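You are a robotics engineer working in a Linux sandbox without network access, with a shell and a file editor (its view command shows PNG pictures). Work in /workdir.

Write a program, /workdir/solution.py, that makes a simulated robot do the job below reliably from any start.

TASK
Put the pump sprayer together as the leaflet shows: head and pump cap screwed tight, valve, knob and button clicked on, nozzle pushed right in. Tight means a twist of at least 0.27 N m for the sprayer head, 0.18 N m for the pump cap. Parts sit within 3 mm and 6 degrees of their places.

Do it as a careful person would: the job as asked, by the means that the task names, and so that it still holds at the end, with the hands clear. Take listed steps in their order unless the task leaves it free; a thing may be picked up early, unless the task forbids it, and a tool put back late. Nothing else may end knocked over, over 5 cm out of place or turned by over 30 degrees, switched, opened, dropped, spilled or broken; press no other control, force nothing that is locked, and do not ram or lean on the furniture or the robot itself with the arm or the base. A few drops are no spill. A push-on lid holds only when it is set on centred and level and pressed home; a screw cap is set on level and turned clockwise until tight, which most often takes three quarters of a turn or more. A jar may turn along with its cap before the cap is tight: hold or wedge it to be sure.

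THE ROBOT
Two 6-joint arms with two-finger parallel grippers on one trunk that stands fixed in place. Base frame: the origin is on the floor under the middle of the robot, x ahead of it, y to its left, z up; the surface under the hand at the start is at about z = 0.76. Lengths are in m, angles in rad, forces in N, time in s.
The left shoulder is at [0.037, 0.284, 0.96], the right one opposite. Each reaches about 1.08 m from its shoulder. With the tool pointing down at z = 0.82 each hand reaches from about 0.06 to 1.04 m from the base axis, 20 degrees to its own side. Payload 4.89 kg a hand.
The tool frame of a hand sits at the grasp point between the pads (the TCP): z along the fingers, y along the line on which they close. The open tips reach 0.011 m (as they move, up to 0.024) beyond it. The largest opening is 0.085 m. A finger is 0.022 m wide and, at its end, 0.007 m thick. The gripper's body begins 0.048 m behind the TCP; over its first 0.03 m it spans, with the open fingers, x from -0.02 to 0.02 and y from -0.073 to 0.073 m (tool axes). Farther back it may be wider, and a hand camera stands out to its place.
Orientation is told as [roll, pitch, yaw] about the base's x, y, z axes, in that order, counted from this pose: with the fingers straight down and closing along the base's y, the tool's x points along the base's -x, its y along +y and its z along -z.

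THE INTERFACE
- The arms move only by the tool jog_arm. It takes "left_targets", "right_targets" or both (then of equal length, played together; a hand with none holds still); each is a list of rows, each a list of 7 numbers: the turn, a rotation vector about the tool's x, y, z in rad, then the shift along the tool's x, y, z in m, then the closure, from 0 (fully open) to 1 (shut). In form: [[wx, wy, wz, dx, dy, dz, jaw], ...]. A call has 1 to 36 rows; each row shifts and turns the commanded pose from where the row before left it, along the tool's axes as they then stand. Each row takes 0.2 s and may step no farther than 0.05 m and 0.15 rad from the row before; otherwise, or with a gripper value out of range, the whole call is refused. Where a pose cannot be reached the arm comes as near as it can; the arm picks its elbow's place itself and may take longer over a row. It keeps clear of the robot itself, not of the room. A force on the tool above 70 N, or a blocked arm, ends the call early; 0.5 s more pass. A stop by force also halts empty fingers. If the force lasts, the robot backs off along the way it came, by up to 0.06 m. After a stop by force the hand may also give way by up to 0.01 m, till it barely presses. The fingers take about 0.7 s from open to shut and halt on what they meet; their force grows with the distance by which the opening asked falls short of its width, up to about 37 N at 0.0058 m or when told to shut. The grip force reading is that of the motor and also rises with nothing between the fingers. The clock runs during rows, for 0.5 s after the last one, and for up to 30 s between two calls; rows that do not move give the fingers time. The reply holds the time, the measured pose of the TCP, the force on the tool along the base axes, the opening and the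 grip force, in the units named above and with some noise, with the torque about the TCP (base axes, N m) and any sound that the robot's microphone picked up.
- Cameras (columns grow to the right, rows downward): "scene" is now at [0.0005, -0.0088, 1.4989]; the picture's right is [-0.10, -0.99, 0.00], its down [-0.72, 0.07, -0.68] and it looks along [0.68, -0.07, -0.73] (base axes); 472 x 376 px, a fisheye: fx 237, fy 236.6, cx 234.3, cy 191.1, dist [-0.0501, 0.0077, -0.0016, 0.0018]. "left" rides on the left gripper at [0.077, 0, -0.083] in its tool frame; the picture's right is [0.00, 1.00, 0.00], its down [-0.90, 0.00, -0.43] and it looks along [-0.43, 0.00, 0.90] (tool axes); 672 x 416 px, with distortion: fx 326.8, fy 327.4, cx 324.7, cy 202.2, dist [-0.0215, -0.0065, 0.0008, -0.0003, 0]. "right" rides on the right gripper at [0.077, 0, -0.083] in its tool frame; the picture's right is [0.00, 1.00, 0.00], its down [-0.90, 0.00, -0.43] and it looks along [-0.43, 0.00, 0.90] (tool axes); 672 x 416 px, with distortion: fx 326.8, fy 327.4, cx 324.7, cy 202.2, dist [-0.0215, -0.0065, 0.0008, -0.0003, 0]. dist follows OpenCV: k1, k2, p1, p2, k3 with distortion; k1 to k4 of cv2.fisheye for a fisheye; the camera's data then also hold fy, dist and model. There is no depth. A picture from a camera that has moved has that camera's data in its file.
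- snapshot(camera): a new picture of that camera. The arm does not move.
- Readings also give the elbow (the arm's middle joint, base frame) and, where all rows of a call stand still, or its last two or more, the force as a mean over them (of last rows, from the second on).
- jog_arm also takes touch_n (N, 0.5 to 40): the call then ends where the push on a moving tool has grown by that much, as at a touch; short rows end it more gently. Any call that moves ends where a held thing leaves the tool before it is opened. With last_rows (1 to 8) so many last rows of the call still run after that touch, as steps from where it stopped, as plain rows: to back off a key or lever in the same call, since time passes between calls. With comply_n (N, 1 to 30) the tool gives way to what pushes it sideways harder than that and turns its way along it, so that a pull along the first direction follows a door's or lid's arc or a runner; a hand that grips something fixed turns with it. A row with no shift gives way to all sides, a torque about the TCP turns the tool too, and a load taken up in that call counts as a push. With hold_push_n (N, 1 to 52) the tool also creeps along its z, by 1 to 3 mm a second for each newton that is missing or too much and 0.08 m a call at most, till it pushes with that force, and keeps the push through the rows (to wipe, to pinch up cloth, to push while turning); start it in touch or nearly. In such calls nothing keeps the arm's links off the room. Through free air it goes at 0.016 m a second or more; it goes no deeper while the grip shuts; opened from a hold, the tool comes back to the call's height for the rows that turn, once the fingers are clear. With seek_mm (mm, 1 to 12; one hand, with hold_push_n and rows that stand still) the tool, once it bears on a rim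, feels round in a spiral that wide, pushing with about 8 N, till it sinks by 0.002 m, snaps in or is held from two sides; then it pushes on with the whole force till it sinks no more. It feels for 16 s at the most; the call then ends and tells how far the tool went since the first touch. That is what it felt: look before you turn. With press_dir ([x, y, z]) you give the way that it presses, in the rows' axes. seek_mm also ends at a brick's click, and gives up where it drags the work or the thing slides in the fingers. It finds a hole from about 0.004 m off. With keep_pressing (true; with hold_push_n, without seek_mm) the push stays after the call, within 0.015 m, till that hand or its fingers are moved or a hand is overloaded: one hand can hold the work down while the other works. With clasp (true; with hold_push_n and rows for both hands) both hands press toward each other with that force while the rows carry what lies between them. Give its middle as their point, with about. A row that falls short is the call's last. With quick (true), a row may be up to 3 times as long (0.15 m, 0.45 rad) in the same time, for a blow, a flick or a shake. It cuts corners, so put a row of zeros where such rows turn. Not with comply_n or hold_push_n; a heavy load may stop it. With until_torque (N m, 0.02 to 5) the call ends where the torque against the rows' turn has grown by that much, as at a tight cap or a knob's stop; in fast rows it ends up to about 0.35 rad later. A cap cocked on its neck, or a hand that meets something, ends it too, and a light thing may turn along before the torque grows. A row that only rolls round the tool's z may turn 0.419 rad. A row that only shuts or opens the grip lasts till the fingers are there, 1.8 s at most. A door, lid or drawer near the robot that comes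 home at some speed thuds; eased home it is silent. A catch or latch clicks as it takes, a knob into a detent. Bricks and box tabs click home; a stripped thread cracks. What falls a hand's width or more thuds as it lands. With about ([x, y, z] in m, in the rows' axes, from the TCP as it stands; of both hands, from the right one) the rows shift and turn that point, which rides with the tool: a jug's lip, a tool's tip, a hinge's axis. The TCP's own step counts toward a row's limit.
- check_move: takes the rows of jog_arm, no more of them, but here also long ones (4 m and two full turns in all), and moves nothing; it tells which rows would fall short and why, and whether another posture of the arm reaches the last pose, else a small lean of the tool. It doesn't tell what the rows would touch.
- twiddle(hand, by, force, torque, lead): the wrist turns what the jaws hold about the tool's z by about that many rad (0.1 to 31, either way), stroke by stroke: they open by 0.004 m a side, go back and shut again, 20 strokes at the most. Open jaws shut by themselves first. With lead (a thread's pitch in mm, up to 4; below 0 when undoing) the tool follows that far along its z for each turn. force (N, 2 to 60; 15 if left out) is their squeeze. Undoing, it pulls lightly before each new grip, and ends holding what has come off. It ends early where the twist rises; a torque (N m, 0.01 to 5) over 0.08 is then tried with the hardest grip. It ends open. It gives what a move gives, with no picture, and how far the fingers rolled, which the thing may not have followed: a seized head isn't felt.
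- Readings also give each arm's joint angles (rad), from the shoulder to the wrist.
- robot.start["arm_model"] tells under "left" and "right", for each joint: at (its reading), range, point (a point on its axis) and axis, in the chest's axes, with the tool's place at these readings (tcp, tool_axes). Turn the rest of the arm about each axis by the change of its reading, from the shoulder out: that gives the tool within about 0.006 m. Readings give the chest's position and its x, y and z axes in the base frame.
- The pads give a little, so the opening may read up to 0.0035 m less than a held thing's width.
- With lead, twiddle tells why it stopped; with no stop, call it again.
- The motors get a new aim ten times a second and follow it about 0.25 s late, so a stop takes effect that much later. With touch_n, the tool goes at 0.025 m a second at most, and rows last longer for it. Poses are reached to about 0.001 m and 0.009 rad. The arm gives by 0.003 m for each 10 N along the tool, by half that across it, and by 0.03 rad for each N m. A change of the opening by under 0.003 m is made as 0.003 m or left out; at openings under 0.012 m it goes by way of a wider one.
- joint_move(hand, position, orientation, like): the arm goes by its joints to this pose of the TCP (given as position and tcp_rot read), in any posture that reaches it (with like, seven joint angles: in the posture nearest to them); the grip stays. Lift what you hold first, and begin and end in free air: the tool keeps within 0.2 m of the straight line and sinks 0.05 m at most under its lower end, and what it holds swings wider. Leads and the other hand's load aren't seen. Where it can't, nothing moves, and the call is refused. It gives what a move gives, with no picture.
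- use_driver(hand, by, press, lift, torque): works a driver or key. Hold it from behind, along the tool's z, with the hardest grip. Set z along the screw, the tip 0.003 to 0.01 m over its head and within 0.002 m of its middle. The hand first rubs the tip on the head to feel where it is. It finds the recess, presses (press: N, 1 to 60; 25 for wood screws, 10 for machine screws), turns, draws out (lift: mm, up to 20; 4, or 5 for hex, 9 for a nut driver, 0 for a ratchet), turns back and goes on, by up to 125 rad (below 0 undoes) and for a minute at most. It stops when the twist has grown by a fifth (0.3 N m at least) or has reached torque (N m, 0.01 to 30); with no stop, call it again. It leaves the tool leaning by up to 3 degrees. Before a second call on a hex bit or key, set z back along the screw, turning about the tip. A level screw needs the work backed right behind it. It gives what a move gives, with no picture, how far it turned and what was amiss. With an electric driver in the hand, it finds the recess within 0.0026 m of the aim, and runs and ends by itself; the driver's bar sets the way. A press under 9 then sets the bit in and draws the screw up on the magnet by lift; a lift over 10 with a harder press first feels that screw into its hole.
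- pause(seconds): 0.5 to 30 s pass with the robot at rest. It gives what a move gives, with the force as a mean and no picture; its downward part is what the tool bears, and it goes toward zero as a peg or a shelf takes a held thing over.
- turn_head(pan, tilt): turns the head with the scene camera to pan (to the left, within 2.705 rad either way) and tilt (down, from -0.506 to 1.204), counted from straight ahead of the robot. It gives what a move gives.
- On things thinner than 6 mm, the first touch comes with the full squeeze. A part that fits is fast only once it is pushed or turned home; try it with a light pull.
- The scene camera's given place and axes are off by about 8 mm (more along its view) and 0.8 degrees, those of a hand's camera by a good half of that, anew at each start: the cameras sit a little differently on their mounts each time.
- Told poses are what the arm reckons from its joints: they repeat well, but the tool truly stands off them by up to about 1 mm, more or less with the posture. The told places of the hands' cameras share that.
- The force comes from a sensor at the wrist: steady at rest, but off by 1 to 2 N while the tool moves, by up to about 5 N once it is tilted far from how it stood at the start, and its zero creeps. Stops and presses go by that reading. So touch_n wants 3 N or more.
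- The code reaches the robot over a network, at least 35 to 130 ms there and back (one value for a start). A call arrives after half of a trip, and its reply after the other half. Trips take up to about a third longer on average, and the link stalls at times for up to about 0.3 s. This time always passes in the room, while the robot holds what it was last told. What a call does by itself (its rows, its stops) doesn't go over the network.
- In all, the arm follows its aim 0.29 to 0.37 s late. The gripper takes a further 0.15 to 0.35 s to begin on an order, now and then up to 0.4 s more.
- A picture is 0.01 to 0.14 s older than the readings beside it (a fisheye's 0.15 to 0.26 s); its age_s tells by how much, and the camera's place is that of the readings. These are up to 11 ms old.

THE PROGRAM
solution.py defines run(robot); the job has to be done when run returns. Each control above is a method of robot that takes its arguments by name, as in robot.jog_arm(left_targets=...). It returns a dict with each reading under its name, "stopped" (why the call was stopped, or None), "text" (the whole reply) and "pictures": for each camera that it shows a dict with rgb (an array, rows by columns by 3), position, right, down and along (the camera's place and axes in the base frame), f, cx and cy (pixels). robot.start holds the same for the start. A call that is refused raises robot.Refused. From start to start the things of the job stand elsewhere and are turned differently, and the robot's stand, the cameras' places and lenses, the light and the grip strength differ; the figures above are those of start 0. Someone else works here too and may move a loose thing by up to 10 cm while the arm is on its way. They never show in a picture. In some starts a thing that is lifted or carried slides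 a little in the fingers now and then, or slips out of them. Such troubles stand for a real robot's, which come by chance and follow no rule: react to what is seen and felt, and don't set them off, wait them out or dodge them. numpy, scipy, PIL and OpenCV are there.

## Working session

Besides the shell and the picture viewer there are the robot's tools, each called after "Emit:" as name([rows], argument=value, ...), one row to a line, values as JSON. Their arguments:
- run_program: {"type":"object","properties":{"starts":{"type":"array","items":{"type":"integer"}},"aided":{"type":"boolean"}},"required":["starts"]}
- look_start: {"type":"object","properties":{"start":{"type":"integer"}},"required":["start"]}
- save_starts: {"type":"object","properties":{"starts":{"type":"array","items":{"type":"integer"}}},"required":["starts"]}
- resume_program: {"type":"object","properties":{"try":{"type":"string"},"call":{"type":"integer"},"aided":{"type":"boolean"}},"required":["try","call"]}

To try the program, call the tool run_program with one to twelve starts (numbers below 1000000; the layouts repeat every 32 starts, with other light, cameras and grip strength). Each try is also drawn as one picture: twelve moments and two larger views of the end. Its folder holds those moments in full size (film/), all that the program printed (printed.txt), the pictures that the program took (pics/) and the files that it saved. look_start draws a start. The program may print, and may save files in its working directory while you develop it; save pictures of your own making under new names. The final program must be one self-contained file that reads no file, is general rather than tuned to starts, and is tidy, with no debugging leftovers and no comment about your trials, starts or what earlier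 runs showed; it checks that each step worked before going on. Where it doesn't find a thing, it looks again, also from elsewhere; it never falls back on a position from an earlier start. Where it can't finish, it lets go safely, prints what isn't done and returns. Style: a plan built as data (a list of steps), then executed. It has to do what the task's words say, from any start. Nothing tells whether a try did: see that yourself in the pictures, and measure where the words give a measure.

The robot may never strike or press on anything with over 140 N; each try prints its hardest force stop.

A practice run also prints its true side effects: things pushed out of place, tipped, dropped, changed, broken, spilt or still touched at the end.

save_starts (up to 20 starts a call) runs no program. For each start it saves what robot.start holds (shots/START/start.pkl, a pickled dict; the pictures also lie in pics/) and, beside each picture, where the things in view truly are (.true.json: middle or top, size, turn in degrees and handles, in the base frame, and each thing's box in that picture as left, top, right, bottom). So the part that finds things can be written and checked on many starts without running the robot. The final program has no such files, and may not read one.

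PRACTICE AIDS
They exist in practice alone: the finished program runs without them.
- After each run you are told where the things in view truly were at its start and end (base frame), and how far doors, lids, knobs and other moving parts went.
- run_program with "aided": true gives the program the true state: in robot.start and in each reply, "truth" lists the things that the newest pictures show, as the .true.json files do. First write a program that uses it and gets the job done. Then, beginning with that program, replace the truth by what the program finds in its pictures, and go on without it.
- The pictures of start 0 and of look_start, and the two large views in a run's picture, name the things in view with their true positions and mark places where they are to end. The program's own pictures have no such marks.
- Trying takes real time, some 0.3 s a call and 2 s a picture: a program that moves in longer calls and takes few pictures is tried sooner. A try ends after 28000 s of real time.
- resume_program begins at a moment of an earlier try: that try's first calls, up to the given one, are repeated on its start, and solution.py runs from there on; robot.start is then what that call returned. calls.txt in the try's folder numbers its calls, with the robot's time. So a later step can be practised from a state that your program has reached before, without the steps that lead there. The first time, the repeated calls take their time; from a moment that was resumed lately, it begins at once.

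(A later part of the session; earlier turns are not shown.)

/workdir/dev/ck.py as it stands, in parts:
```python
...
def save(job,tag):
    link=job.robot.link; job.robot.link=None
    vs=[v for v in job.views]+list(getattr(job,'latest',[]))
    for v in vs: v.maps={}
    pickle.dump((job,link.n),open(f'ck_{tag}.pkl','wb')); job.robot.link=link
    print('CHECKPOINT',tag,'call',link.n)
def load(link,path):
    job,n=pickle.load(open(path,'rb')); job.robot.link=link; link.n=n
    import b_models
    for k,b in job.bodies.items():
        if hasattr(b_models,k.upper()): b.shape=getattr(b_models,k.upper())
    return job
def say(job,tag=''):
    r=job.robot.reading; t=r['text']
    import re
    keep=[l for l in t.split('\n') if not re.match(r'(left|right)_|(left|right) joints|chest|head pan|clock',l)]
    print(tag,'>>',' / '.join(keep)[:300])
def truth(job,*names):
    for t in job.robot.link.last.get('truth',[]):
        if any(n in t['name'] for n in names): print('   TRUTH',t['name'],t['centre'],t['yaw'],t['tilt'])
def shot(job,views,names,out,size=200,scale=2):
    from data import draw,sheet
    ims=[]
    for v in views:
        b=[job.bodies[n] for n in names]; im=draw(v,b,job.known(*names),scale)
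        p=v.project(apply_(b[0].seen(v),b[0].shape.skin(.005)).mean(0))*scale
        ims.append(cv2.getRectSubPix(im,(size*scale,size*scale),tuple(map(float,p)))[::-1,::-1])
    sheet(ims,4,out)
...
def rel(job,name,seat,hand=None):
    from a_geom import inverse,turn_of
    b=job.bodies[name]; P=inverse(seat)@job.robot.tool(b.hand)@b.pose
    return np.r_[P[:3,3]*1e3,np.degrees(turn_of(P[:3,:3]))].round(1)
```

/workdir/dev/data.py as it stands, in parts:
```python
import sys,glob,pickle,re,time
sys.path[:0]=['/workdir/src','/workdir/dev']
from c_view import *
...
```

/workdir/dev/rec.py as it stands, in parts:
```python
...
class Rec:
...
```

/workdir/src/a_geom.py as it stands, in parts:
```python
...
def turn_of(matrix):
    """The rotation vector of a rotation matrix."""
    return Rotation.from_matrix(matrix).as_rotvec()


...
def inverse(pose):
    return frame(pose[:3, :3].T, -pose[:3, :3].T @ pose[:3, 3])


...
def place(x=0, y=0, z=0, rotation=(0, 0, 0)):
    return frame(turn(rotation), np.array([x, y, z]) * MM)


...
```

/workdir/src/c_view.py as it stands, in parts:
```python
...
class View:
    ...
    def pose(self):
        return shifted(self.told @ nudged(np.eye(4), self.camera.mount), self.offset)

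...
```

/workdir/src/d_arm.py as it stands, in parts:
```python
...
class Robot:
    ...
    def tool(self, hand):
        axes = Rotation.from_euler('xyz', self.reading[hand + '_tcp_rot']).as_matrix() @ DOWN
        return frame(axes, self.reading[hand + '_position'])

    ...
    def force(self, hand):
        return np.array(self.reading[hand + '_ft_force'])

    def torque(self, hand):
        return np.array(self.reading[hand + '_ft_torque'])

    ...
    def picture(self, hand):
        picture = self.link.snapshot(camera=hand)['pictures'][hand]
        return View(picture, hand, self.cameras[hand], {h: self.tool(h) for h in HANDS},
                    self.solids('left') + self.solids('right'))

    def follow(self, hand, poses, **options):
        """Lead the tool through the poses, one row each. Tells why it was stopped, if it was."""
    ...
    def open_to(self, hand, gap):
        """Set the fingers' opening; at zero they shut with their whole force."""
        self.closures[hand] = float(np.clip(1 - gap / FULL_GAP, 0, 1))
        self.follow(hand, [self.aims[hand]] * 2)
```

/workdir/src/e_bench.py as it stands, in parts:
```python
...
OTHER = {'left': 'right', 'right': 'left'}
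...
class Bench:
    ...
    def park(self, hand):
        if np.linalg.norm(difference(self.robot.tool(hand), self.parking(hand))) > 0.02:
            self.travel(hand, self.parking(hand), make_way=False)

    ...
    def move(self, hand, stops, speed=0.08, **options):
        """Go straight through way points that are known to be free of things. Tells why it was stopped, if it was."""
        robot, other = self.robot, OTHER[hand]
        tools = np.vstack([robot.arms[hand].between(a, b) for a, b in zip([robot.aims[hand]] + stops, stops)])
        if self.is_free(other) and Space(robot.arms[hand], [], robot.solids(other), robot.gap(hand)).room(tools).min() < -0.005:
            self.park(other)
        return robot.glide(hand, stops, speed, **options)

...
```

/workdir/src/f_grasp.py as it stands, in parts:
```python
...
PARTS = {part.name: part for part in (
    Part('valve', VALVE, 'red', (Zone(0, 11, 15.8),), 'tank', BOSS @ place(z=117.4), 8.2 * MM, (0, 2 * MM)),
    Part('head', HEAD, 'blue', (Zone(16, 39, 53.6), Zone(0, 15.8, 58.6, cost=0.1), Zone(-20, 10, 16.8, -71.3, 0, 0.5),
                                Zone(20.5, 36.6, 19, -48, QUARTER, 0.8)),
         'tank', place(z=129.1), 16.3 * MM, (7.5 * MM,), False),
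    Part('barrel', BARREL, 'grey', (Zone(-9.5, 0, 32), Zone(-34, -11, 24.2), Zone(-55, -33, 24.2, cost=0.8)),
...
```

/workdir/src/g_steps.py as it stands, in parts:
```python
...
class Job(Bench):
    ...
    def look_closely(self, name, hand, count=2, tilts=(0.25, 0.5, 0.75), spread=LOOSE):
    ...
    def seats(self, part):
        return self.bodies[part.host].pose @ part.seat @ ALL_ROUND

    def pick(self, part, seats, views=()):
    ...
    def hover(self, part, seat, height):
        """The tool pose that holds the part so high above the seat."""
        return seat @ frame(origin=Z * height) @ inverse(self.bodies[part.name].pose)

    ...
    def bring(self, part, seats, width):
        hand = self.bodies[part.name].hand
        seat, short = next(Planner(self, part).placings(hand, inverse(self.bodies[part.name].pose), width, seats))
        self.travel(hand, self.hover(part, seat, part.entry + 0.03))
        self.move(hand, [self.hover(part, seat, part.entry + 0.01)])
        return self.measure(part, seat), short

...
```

Emit:
run_program(starts=[36,45,50,52], aided=true)

```text
start 36: the program ran to its end; ended at 213 s after 86 calls; force stops 0; side effects: none; picture: runs/016_start36/film.png
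truly, at the start (base frame, m): pump barrel middle [0.638, 0.123, 0.78], turned 98.0 degrees; piston rod middle [0.745, 0.31, 0.835], turned -90.0 degrees; spray nozzle middle [0.633, 0.282, 0.786], turned -180.0 degrees; relief valve middle [0.688, 0.171, 0.776], turned -74.0 degrees; sprayer head middle [0.74, -0.222, 0.815], turned -90.0 degrees; pump cap middle [0.589, -0.14, 0.78], turned 7.0 degrees; pump knob middle [0.647, -0.281, 0.783], turned 61.0 degrees; thumb button middle [0.601, 0.174, 0.775], turned -139.0 degrees; sprayer tank middle [0.73, 0.0, 0.84], turned -90.0 degrees; sprayer board middle [0.685, 0.0, 0.816], turned -90.0 degrees
truly, at the end (base frame, m): pump barrel middle [0.638, 0.123, 0.78], turned 98.0 degrees; piston rod middle [0.745, 0.31, 0.835], turned -90.0 degrees; relief valve middle [0.688, 0.171, 0.776], turned -74.0 degrees; sprayer head middle [0.731, -0.012, 0.902], turned -88.0 degrees; pump cap middle [0.589, -0.14, 0.78], turned 7.0 degrees; pump knob middle [0.647, -0.281, 0.783], turned 61.0 degrees; sprayer tank middle [0.73, 0.0, 0.84], turned -91.0 degrees; sprayer board middle [0.685, 0.0, 0.816], turned -90.0 degrees; microfibre cloth middle [0.978, 0.049, 0.775], its own corners [[0.922, 0.112, 0.768], [0.919, 0.103, 0.774], [0.911, 0.101, 0.78], [0.927, 0.113, 0.785]], 28% lying open; tray middle [1.014, 0.015, 0.772], turned -90.0 degrees; spray head middle [1.127, 0.076, 0.89], turned -178.0 degrees; spray bottle middle [1.129, 0.077, 0.853], turned -178.0 degrees; trigger middle [1.169, 0.078, 0.956], turned to -0.0 degrees (shut 0.0, open 22.0); sprayer leaflet middle [0.962, -0.366, 0.893], turned -94.0 degrees
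truly, parts that move: trigger turns from 0 (shut) to 22 (open) degrees: -0 at the start, -0 to -0 on the way, -0 at the end
pick head right share 0.75 [ 3.48  0.35  7.97  0.23  0.11 -0.23] opening 0.0716
 down None [-2.67 -1.1  -1.12  0.13  0.27 -0.25]
 gap 0.0523 0.0536 [-0.1 -0.1  0.4]
 up None 0.0523 in hand 0.68 346 [-1.44 -4.92 -0.9  -0.33  0.4  -0.62]
 measure 3 [(0.57, 944), (0.85, 478)] [14.99 -6.02 -6.64 -0.28 -0.86  1.2 ] [-1.09  0.31 -2.7   0.08 -0.04 -0.28] [array([ 0.02, -0.34,  0.01]), array([0.11, 0.56, 0.25]), array([-0.16,  0.08,  0.1 ])]
yaw 0
[ 0.2 -0.3  7.4 -0.1 -0.2  0.1] [0.2 0.  1.5]
stroke 231 total 231 dz -3.0 zero 0.01 [0.28 0.23 0.07] None
stroke 180 total 411 dz -1.9 zero 0.00 [-0.03 -0.15  0.05] None
stroke 180 total 591 dz -2.1 zero 0.01 [0.06 0.3  0.06] None
stroke 110 total 701 dz -1.3 zero 0.02 [ 0.02  0.01 -0.27] stopped in row 26 (right hand): the torque grew by the amount asked; the commanded pose is
   TRUTH sprayer head [0.734, -0.011, 0.902] -72.0 0
  705 0.34   TRUTH sprayer head [0.733, -0.012, 0.902] -76.0 0
  709 0.38   TRUTH sprayer head [0.732, -0.012, 0.902] -80.0 0
  713 0.45   TRUTH sprayer head [0.732, -0.012, 0.902] -84.0 0
  717 0.51   TRUTH sprayer head [0.731, -0.012, 0.902] -88.0 0
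   TRUTH sprayer head [0.731, -0.012, 0.902] -88.0 0
   TRUTH sprayer tank [0.73, 0.0, 0.84] -91.0 0

start 45: the program ran to its end; ended at 211 s after 89 calls; force stops 0; side effects: none; picture: runs/016_start45/film.png
truly, at the start (base frame, m): pump barrel middle [0.586, 0.282, 0.78], turned 87.0 degrees; piston rod middle [0.745, 0.36, 0.835], turned -90.0 degrees; spray nozzle middle [0.633, 0.332, 0.786], turned -180.0 degrees; relief valve middle [0.666, 0.149, 0.776], turned -32.0 degrees; sprayer head middle [0.74, -0.172, 0.815], turned -90.0 degrees; pump cap middle [0.596, -0.073, 0.78], turned -114.0 degrees; pump knob middle [0.666, -0.133, 0.783], turned -151.0 degrees; thumb button middle [0.55, 0.216, 0.771], turned -55.0 degrees; sprayer tank middle [0.73, 0.05, 0.84], turned -90.0 degrees; sprayer board middle [0.685, 0.05, 0.816], turned -90.0 degrees
truly, at the end (base frame, m): pump barrel middle [0.586, 0.282, 0.78], turned 87.0 degrees; relief valve middle [0.668, 0.151, 0.776], turned 36.0 degrees; sprayer head middle [0.739, 0.042, 0.902], turned -40.0 degrees; pump cap middle [0.596, -0.073, 0.78], turned -114.0 degrees; pump knob middle [0.666, -0.133, 0.783], turned -151.0 degrees; sprayer tank middle [0.73, 0.05, 0.84], turned -91.0 degrees; sprayer board middle [0.685, 0.05, 0.816], turned -90.0 degrees; microfibre cloth middle [0.978, 0.099, 0.775], its own corners [[0.922, 0.162, 0.768], [0.919, 0.153, 0.774], [0.911, 0.151, 0.78], [0.927, 0.163, 0.785]], 28% lying open; tray middle [1.014, 0.065, 0.772], turned -90.0 degrees; spray head middle [1.127, 0.126, 0.89], turned -178.0 degrees; spray bottle middle [1.129, 0.127, 0.853], turned -178.0 degrees; sprayer leaflet middle [0.987, -0.302, 0.893], turned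 -89.0 degrees
pick head right share 0.69 [ 5.33  7.74  5.83 -0.06  0.02  0.38] opening 0.0716
 down None [-0.95 -0.6   3.99  0.6  -0.1   0.35]
 gap 0.0536 0.0536 [ 0.6 -0.2  1. ]
 up None 0.0536 in hand 0.64 385 [-12.43  -6.31  -4.02  -0.19   0.16  -1.32]
 measure 3 [(0.65, 1033), (0.84, 400)] [17.46 -0.5   8.23 -0.26  0.19  1.7 ] [-1.   -1.58  1.06 -0.56 -0.46 -0.48] [array([-0.27,  0.3 , -0.03]), array([-0.46, -0.09, -0.06]), array([-0.57, -0.09, -0.01])]
yaw 50
[ 0.7 -0.   7.1 -0.  -0.2 -0.1] [0.  0.2 1.7]
stroke 278 total 278 dz -3.4 zero 0.04 [0.   0.04 0.08] None
stroke 180 total 458 dz -2.0 zero 0.02 [0.06 0.26 0.07] None
stroke 180 total 638 dz -1.9 zero 0.01 [0.06 0.12 0.06] None
stroke 63 total 700 dz -0.5 zero 0.00 [-0.02  0.06 -0.24] stopped in row 15 (right hand): the torque grew by the amount asked; the commanded pose is
   TRUTH sprayer head [0.741, 0.045, 0.902] -20.0 0
  705 0.31   TRUTH sprayer head [0.741, 0.044, 0.902] -24.0 0
  708 0.37   TRUTH sprayer head [0.741, 0.044, 0.902] -28.0 0
  712 0.43   TRUTH sprayer head [0.74, 0.043, 0.902] -32.0 0
  716 0.5   TRUTH sprayer head [0.74, 0.042, 0.902] -36.0 0
  720 0.51   TRUTH sprayer head [0.739, 0.041, 0.902] -40.0 0
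   TRUTH sprayer head [0.739, 0.042, 0.902] -40.0 0
   TRUTH sprayer tank [0.73, 0.05, 0.84] -91.0 0

start 50: the program ran to its end; ended at 217 s after 88 calls; force stops 0; side effects: none; picture: runs/016_start50/film.png
truly, at the start (base frame, m): pump barrel middle [0.589, -0.018, 0.785], turned -69.0 degrees; piston rod middle [0.695, 0.26, 0.835], turned -90.0 degrees; spray nozzle middle [0.584, 0.232, 0.786], turned 180.0 degrees; relief valve middle [0.631, 0.115, 0.776], turned 174.0 degrees; sprayer head middle [0.69, -0.272, 0.815], turned -90.0 degrees; pump cap middle [0.613, -0.263, 0.78], turned 163.0 degrees; pump knob middle [0.63, -0.395, 0.783], turned -4.0 degrees; thumb button middle [0.542, 0.165, 0.775], turned -82.0 degrees; sprayer tank middle [0.68, -0.05, 0.84], turned -90.0 degrees; sprayer board middle [0.635, -0.05, 0.816], turned -90.0 degrees; sprayer leaflet middle [0.958, -0.41, 0.893], turned -85.0 degrees
truly, at the end (base frame, m): pump barrel middle [0.589, -0.018, 0.785], turned -69.0 degrees; piston rod middle [0.695, 0.26, 0.835], turned -90.0 degrees; spray nozzle middle [0.584, 0.232, 0.786], turned 180.0 degrees; relief valve middle [0.63, 0.112, 0.776], turned -108.0 degrees; sprayer head middle [0.668, -0.048, 0.902], turned 171.0 degrees; pump cap middle [0.613, -0.263, 0.78], turned 163.0 degrees; pump knob middle [0.63, -0.395, 0.783], turned -4.0 degrees; thumb button middle [0.542, 0.165, 0.775], turned -82.0 degrees; sprayer tank middle [0.68, -0.05, 0.84], turned -91.0 degrees; sprayer board middle [0.635, -0.05, 0.816], turned -90.0 degrees; microfibre cloth middle [0.928, -0.001, 0.775], its own corners [[0.872, 0.062, 0.768], [0.869, 0.053, 0.774], [0.861, 0.051, 0.78], [0.877, 0.062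, 0.785]], 28% lying open; tray middle [0.963, -0.035, 0.772], turned -90.0 degrees; spray head middle [1.077, 0.026, 0.89], turned -178.0 degrees; spray bottle middle [1.079, 0.026, 0.853], turned -178.0 degrees; trigger middle [1.119, 0.028, 0.956], turned to -0.0 degrees (shut 0.0, open 22.0)
truly, parts that move: trigger turns from 0 (shut) to 22 (open) degrees: -0 at the start, -0 to -0 on the way, -0 at the end
pick head right share 0.73 [ 3.32 12.65 10.3   0.21  0.05  0.02] opening 0.0716
 down None [-6.12 -1.64  1.22 -0.16 -0.13  0.42]
 gap 0.0537 0.0536 [ 0.  -0.2  2.7]
 up None 0.0537 in hand 0.67 370 [-5.9   0.04 -7.08 -0.24  0.64 -0.2 ]
 measure 3 [(0.61, 889), (0.8, 424)] [  3.18  -0.5  -13.57   1.12   0.25   0.48] [-0.1   1.81  0.45 -0.34  0.47 -0.34] [array([-0.11, -0.3 , -0.07]), array([-0.07,  0.17, -0.17]), array([-0.51,  0.13,  0.15])]
yaw -100
[-0.2  0.7  7.8  0.4  0.1 -0. ] [-0.5 -0.9  1.7]
stroke 314 total 314 dz -3.5 zero 0.03 [-0.05  0.17  0.06] None
stroke 180 total 493 dz -2.2 zero 0.01 [-0.04  0.04  0.09] None
stroke 180 total 674 dz -2.0 zero 0.02 [0.03 0.04 0.08] None
stroke 26 total 699 dz -0.3 zero 0.02 [-0.03  0.01 -0.19] stopped in row 8 (right hand): the torque grew by the amount asked; the commanded pose is 
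   TRUTH sprayer head [0.668, -0.052, 0.902] -170.0 0
  702 0.31   TRUTH sprayer head [0.668, -0.052, 0.902] -173.0 0
  706 0.3   TRUTH sprayer head [0.668, -0.05, 0.902] -177.0 0
  710 0.44   TRUTH sprayer head [0.668, -0.05, 0.902] 179.0 0
  714 0.5   TRUTH sprayer head [0.668, -0.049, 0.902] 175.0 0
  718 0.51   TRUTH sprayer head [0.668, -0.048, 0.902] 171.0 0
   TRUTH sprayer head [0.668, -0.048, 0.902] 171.0 0
   TRUTH sprayer tank [0.68, -0.05, 0.84] -91.0 0

start 52: the program ran to its end; ended at 223 s after 88 calls; force stops 0; side effects: none; picture: runs/016_start52/film.png
truly, at the start (base frame, m): pump barrel middle [0.583, -0.117, 0.78], turned -137.0 degrees; piston rod middle [0.695, 0.26, 0.835], turned -90.0 degrees; spray nozzle middle [0.584, 0.232, 0.786], turned 180.0 degrees; relief valve middle [0.552, 0.08, 0.776], turned -52.0 degrees; sprayer head middle [0.69, -0.272, 0.815], turned -90.0 degrees; pump cap middle [0.502, -0.147, 0.778], turned -64.0 degrees; pump knob middle [0.614, -0.348, 0.783], turned -84.0 degrees; thumb button middle [0.543, 0.124, 0.775], turned 162.0 degrees; sprayer tank middle [0.68, -0.05, 0.84], turned -90.0 degrees; sprayer board middle [0.635, -0.05, 0.816], turned -90.0 degrees; sprayer leaflet middle [0.919, -0.415, 0.893], turned -97.0 degrees
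truly, at the end (base frame, m): pump barrel middle [0.583, -0.117, 0.78], turned -137.0 degrees; relief valve middle [0.553, 0.08, 0.776], turned 3.0 degrees; sprayer head middle [0.679, -0.038, 0.902], turned 93.0 degrees; pump cap middle [0.502, -0.147, 0.778], turned -64.0 degrees; pump knob middle [0.614, -0.348, 0.783], turned -84.0 degrees; sprayer tank middle [0.68, -0.05, 0.84], turned -91.0 degrees; sprayer board middle [0.635, -0.05, 0.816], turned -90.0 degrees; microfibre cloth middle [0.928, -0.001, 0.775], its own corners [[0.872, 0.062, 0.768], [0.869, 0.053, 0.774], [0.861, 0.051, 0.78], [0.877, 0.062, 0.785]], 28% lying open; tray middle [0.963, -0.035, 0.772], turned -90.0 degrees; spray head middle [1.077, 0.026, 0.89], turned -178.0 degrees; spray bottle middle [1.079, 0.026, 0.853], turned -178.0 degrees; trigger middle [1.119, 0.028, 0.956], turned to -0.0 degrees (shut 0.0, open 22.0)
truly, parts that move: trigger turns from 0 (shut) to 22 (open) degrees: -0 at the start, -0 to -0 on the way, -0 at the end
pick head right share 0.75 [ 6.72  2.78  9.46  0.1  -0.2  -0.47] opening 0.0716
 down None [-2.69 -2.54  0.66 -0.11  0.51  0.35]
 gap 0.052 0.0536 [-0.4 -0.1  2.8]
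 up stopped in row 5 (right hand): the held thing left the tool; the commanded pose is now the measured one 0.0436 in hand 0.11 306 [ 10.27 -23.1    9.8   -3.24  -0.66   0.46]
 measure 3 [(0.29, 851), (0.62, 396)] [-26.56  -1.97  -1.44   0.65   1.21   2.29] [-0.65  0.63  6.44  0.6   0.79  0.3 ] [array([ 0.17, -0.09,  0.05]), array([ 0.34,  0.62, -0.06]), array([ 0.26,  0.55, -0.05])]
yaw 180
[-1.1  1.4 30.4  0.6  0.8 -0.4] [-0.1  0.3  2.3]
stroke 233 total 233 dz -2.9 zero -0.05 [-0.02  0.21  0.06] None
stroke 180 total 413 dz -2.1 zero -0.02 [-0.09  0.    0.05] None
stroke 180 total 593 dz -2.0 zero -0.03 [-0.05 -0.05  0.06] None
stroke 107 total 700 dz -1.1 zero 0.00 [ 0.05  0.05 -0.19] stopped in row 26 (right hand): the torque grew by the amount asked; the commanded pose is
   TRUTH sprayer head [0.676, -0.038, 0.902] 110.0 0
  703 0.27   TRUTH sprayer head [0.677, -0.038, 0.902] 107.0 0
  707 0.3   TRUTH sprayer head [0.677, -0.038, 0.902] 104.0 0
  711 0.37   TRUTH sprayer head [0.678, -0.038, 0.902] 100.0 0
  715 0.46   TRUTH sprayer head [0.679, -0.038, 0.902] 96.0 0
  719 0.46   TRUTH sprayer head [0.679, -0.038, 0.902] 93.0 0
  723 0.35   TRUTH sprayer head [0.679, -0.038, 0.902] 93.0 0
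   TRUTH sprayer tank [0.68, -0.05, 0.84] -91.0 0
```

```bash
cd /workdir
sed -i "s/'tank', place(z=130), 15.4 \* MM, (3 \* MM,), False/'tank', place(z=129.1), 16.3 * MM, (7.5 * MM,), False/" src/f_grasp.py
cat > dev/exp.py <<'E'
from g_steps import *
from ck import *
def put(j,name,forces=(),deep=-6,seats=None,look=True,release=True):
    r=j.robot; p=PARTS[name]; b=j.bodies[name]; print('=====',name)
    h='left' if b.pose[1,3]>j.bodies['tank'].pose[1,3] else 'right'; j.park(OTHER[h])
    views,m=j.look_closely(name,h); print(m.share); shot(j,views,[name],name+'0.png',200,2)
    g=j.pick(p,j.seats(p) if seats is None else seats,views); h=g.hand
    seat,short=j.bring(p,j.seats(p) if seats is None else seats,g.width); shot(j,j.latest,[name,p.host],name+'1.png',260,2); print('short',short)
    save(j,name+'_hover')
    j.move(h,[j.hover(p,seat,p.entry+4*MM)])
    st=j.move(h,[j.hover(p,seat,short+deep*MM*(short<.004))],touch_n=6); say(j); print(rel(j,name,seat),r.force(h))
    d=(-seat[:3,2]@r.tool(h)[:3,:3]).tolist()
    for f in forces:
        st=r.follow(h,[r.aims[h]]*5,hold_push_n=f,press_dir=d); say(j,f); print(rel(j,name,seat),r.force(h),r.torque(h))
        if 'heard' in r.reading['text']: break
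    r.picture(OTHER[h]); truth(j,name,'tank')
    if not release: return g,seat
    b.hand=None; b.pose=r.tool(h)@b.pose if forces==() and short<.004 else seat
    r.open_to(h,g.width+.012); say(j); j.move(h,[r.aims[h]@place(z=-50)]); r.picture(OTHER[h]); truth(j,name,'tank')
    if look:
        views,m=j.look_closely(name,OTHER[h],2,tilts=(.9,1.2),spread=(.03,.03,.03,.002,.002,.01)); print(m.share,(inverse(j.bodies[p.host].pose)@b.pose)[:3,3]*1e3,np.degrees(turn_of(b.pose[:3,:3])))
        shot(j,views,[name,p.host],name+'2.png',200,2)
    save(j,name)
    return g,seat
E
cat > solution.py <<'E'
import sys,time
sys.path[:0]=['/workdir/src','/workdir/dev']
from exp import *
from rec import Rec
def run(link):
    j=load(Rec(link),'/workdir/runs/015_start32/ck_tight.pkl'); r=j.robot
    put(j,'barrel')
    put(j,'rod',(5,10,20),deep=-12)
E
```

```text
(no output)
```

Emit:
resume_program(try="015_start32", call=175, aided=true)

```text
start 32: the program ran to its end; ended at 461 s after 63 calls; force stops 0; side effects: none; picture: runs/017_start32/film.png
truly, at the start (base frame, m): pump barrel middle [0.651, 0.325, 0.78], turned 88.0 degrees; piston rod middle [0.695, 0.26, 0.835], turned -90.0 degrees; spray nozzle middle [0.584, 0.232, 0.786], turned 180.0 degrees; relief valve middle [0.566, 0.075, 0.776], turned -17.0 degrees; sprayer head middle [0.707, -0.381, 0.794], turned -78.0 degrees; pump cap middle [0.546, -0.234, 0.78], turned 132.0 degrees; pump knob middle [0.516, -0.357, 0.783], turned -155.0 degrees; thumb button middle [0.524, 0.129, 0.775], turned -136.0 degrees; sprayer tank middle [0.68, -0.05, 0.84], turned -90.0 degrees; sprayer leaflet middle [0.937, -0.413, 0.893], turned -93.0 degrees; sprayer board middle [0.635, -0.05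, 0.816], turned -90.0 degrees
truly, at the end (base frame, m): pump barrel middle [0.68, -0.05, 0.869], turned 58.0 degrees; piston rod middle [0.681, -0.051, 0.93], turned -121.0 degrees; spray nozzle middle [0.584, 0.233, 0.786], turned -178.0 degrees; relief valve middle [0.641, -0.049, 0.888], turned -178.0 degrees; sprayer head middle [0.675, -0.06, 0.902], turned -120.0 degrees; pump cap middle [0.546, -0.234, 0.78], turned 132.0 degrees; pump knob middle [0.516, -0.357, 0.783], turned -155.0 degrees; thumb button middle [0.524, 0.129, 0.775], turned -136.0 degrees; sprayer tank middle [0.681, -0.05, 0.84], turned -91.0 degrees; sprayer board middle [0.635, -0.05, 0.816], turned -90.0 degrees; microfibre cloth middle [0.928, -0.001, 0.775], its own corners [[0.872, 0.062, 0.768], [0.869, 0.053, 0.774], [0.861, 0.051, 0.78], [0.877, 0.062, 0.785]], 28% lying open; tray middle [0.963, -0.035, 0.772], turned -90.0 degrees
===== barrel
0.8191032121582021
pick barrel left share 0.79 [-0.07 -0.59 -0.36  0.1  -0.02 -0.03] opening 0.0422
 down None [ 0.1   1.32 -0.3  -0.38  0.32  0.4 ]
 gap 0.0239 0.0242 [-0.1 -0.3  0.4]
 up None 0.0239 in hand 0.82 142 [ 0.12  0.19 -0.44  0.12  0.43 -0.1 ]
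 measure 3 [(0.79, 535), (0.64, 546)] [ 1.13 -4.81 -4.12 -0.21 -0.27  0.3 ] [-0.92 -1.93 -3.18 -1.06 -0.59  0.55] [array([0., 0., 0.]), array([ 0.19,  0.01, -0.02]), array([0.  , 0.08, 0.02])]
short 0.048
CHECKPOINT barrel_hover call 193
 >> 
[-0.2 -0.3 48.3 -0.2  0.1  0.2] [-0.8  2.1 -1. ]
   TRUTH pump barrel [0.681, -0.05, 0.915] 62.0 0
   TRUTH sprayer tank [0.681, -0.049, 0.84] -91.0 0
 >> 
   TRUTH pump barrel [0.68, -0.049, 0.869] 58.0 0
   TRUTH sprayer tank [0.681, -0.049, 0.84] -91.0 0
0.690917724053109 [-0.49  0.57 61.69] [-1.08  0.44 14.88]
CHECKPOINT barrel call 205
===== rod
0.8140333863116758
pick rod left share 0.83 [-0.86 -3.97 -0.01 -0.29  0.04 -0.18] opening 0.025799999999999997
 down None [-1.36 -3.02 -2.03  0.97  0.05  0.38]
 gap 0.008 0.0078 [-0.4 -0.7  0.8]
 up None 0.008 in hand 0.88 135 [  4.73 -13.78   0.05  -0.48  -0.2   -1.1 ]
 measure 3 [(0.75, 418), (0.71, 340)] [-1.25 12.41  0.    0.87  0.21 -0.68] [ 0.64  0.71 -0.43 -0.06 -0.31 -0.27] [array([ 0.01,  0.04, -0.08]), array([ 0.07, -0.01,  0.04]), array([-0.09, -0.58,  0.13])]
short 0
CHECKPOINT rod_hover call 223
 >> stopped in row 8 (left hand): the force on the tool changed by as much as was asked; the commanded pose now lies on the row's line, as far along as the tool got
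[ 0.7 -0.4  1.2 -0.1 -0.  -0.1] [-0.1 -0.1  1.4]
5 >> 
[ 0.6 -0.2  1.1 -0.  -0.  -0.1] [-0.3  0.7  4.8] [ 0.1  -0.04  0.05]
10 >> 
[ 0.7 -0.   1.1 -0.  -0.  -0.1] [-0.5  0.6  8.6] [0.06 0.01 0.05]
20 >> 
[ 1.7 -0.1  1.   0.  -0.3 -0.1] [-1.1  0.4 19.3] [0.12 0.   0.05]
   TRUTH piston rod [0.681, -0.05, 0.93] -121.0 1
   TRUTH sprayer tank [0.681, -0.049, 0.84] -91.0 0
 >> 
   TRUTH piston rod [0.681, -0.051, 0.93] -121.0 0
   TRUTH sprayer tank [0.681, -0.05, 0.84] -91.0 0
0.6381587020445683 [  0.38   0.56 -96.91] [ -1.52   1.57 -30.15]
CHECKPOINT rod call 238
```

```bash
cd /workdir && ls src dev runs && wc -l src/* dev/*.py
```

```text
dev:
__pycache__
ck.py
data.py
dimfit.py
dimfit_models.py
exp.py
flip.py
grip_rect.py
mlib.py
mont.py
old_view.py
p4.pkl
rec.py
refit.py
refit2.py
refit3.py
t_cal.py
t_col.py
t_find.py
t_g.py
t_ik.py
t_ortho.py
t_plan.py
tab.py
zoom.py

runs:
002_start1
004_start0
005_start0
006_start4
007_start4
008_start4
009_start32
009_start43
010_start33
010_start34
010_start35
010_start36
010_start37
010_start38
010_start39
010_start40
010_start41
010_start42
010_start44
010_start45
011_start46
011_start47
011_start48
011_start49
011_start50
011_start52
011_start53
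011_start56
011_start58
011_start59
011_start62
011_start63
012_start32
013_start32
014_start32
015_start32
016_start36
016_start45
016_start50
016_start52
017_start32

src:
__pycache__
a_geom.py
b_models.py
c_view.py
d_arm.py
e_bench.py
f_grasp.py
g_steps.py
      0 src/__pycache__
    251 src/a_geom.py
    107 src/b_models.py
    332 src/c_view.py
    195 src/d_arm.py
    189 src/e_bench.py
    203 src/f_grasp.py
    109 src/g_steps.py
     35 dev/ck.py
     39 dev/data.py
    118 dev/dimfit.py
     38 dev/dimfit_models.py
     24 dev/exp.py
      5 dev/flip.py
     17 dev/grip_rect.py
     38 dev/mlib.py
     19 dev/mont.py
     44 dev/old_view.py
     31 dev/rec.py
     12 dev/refit.py
     28 dev/refit2.py
     27 dev/refit3.py
     13 dev/t_cal.py
     29 dev/t_col.py
     33 dev/t_find.py
     19 dev/t_g.py
     14 dev/t_ik.py
     14 dev/t_ortho.py
     22 dev/t_plan.py
     25 dev/tab.py
     14 dev/zoom.py
   2044 totalwc: src/__pycache__: Is a directory
```

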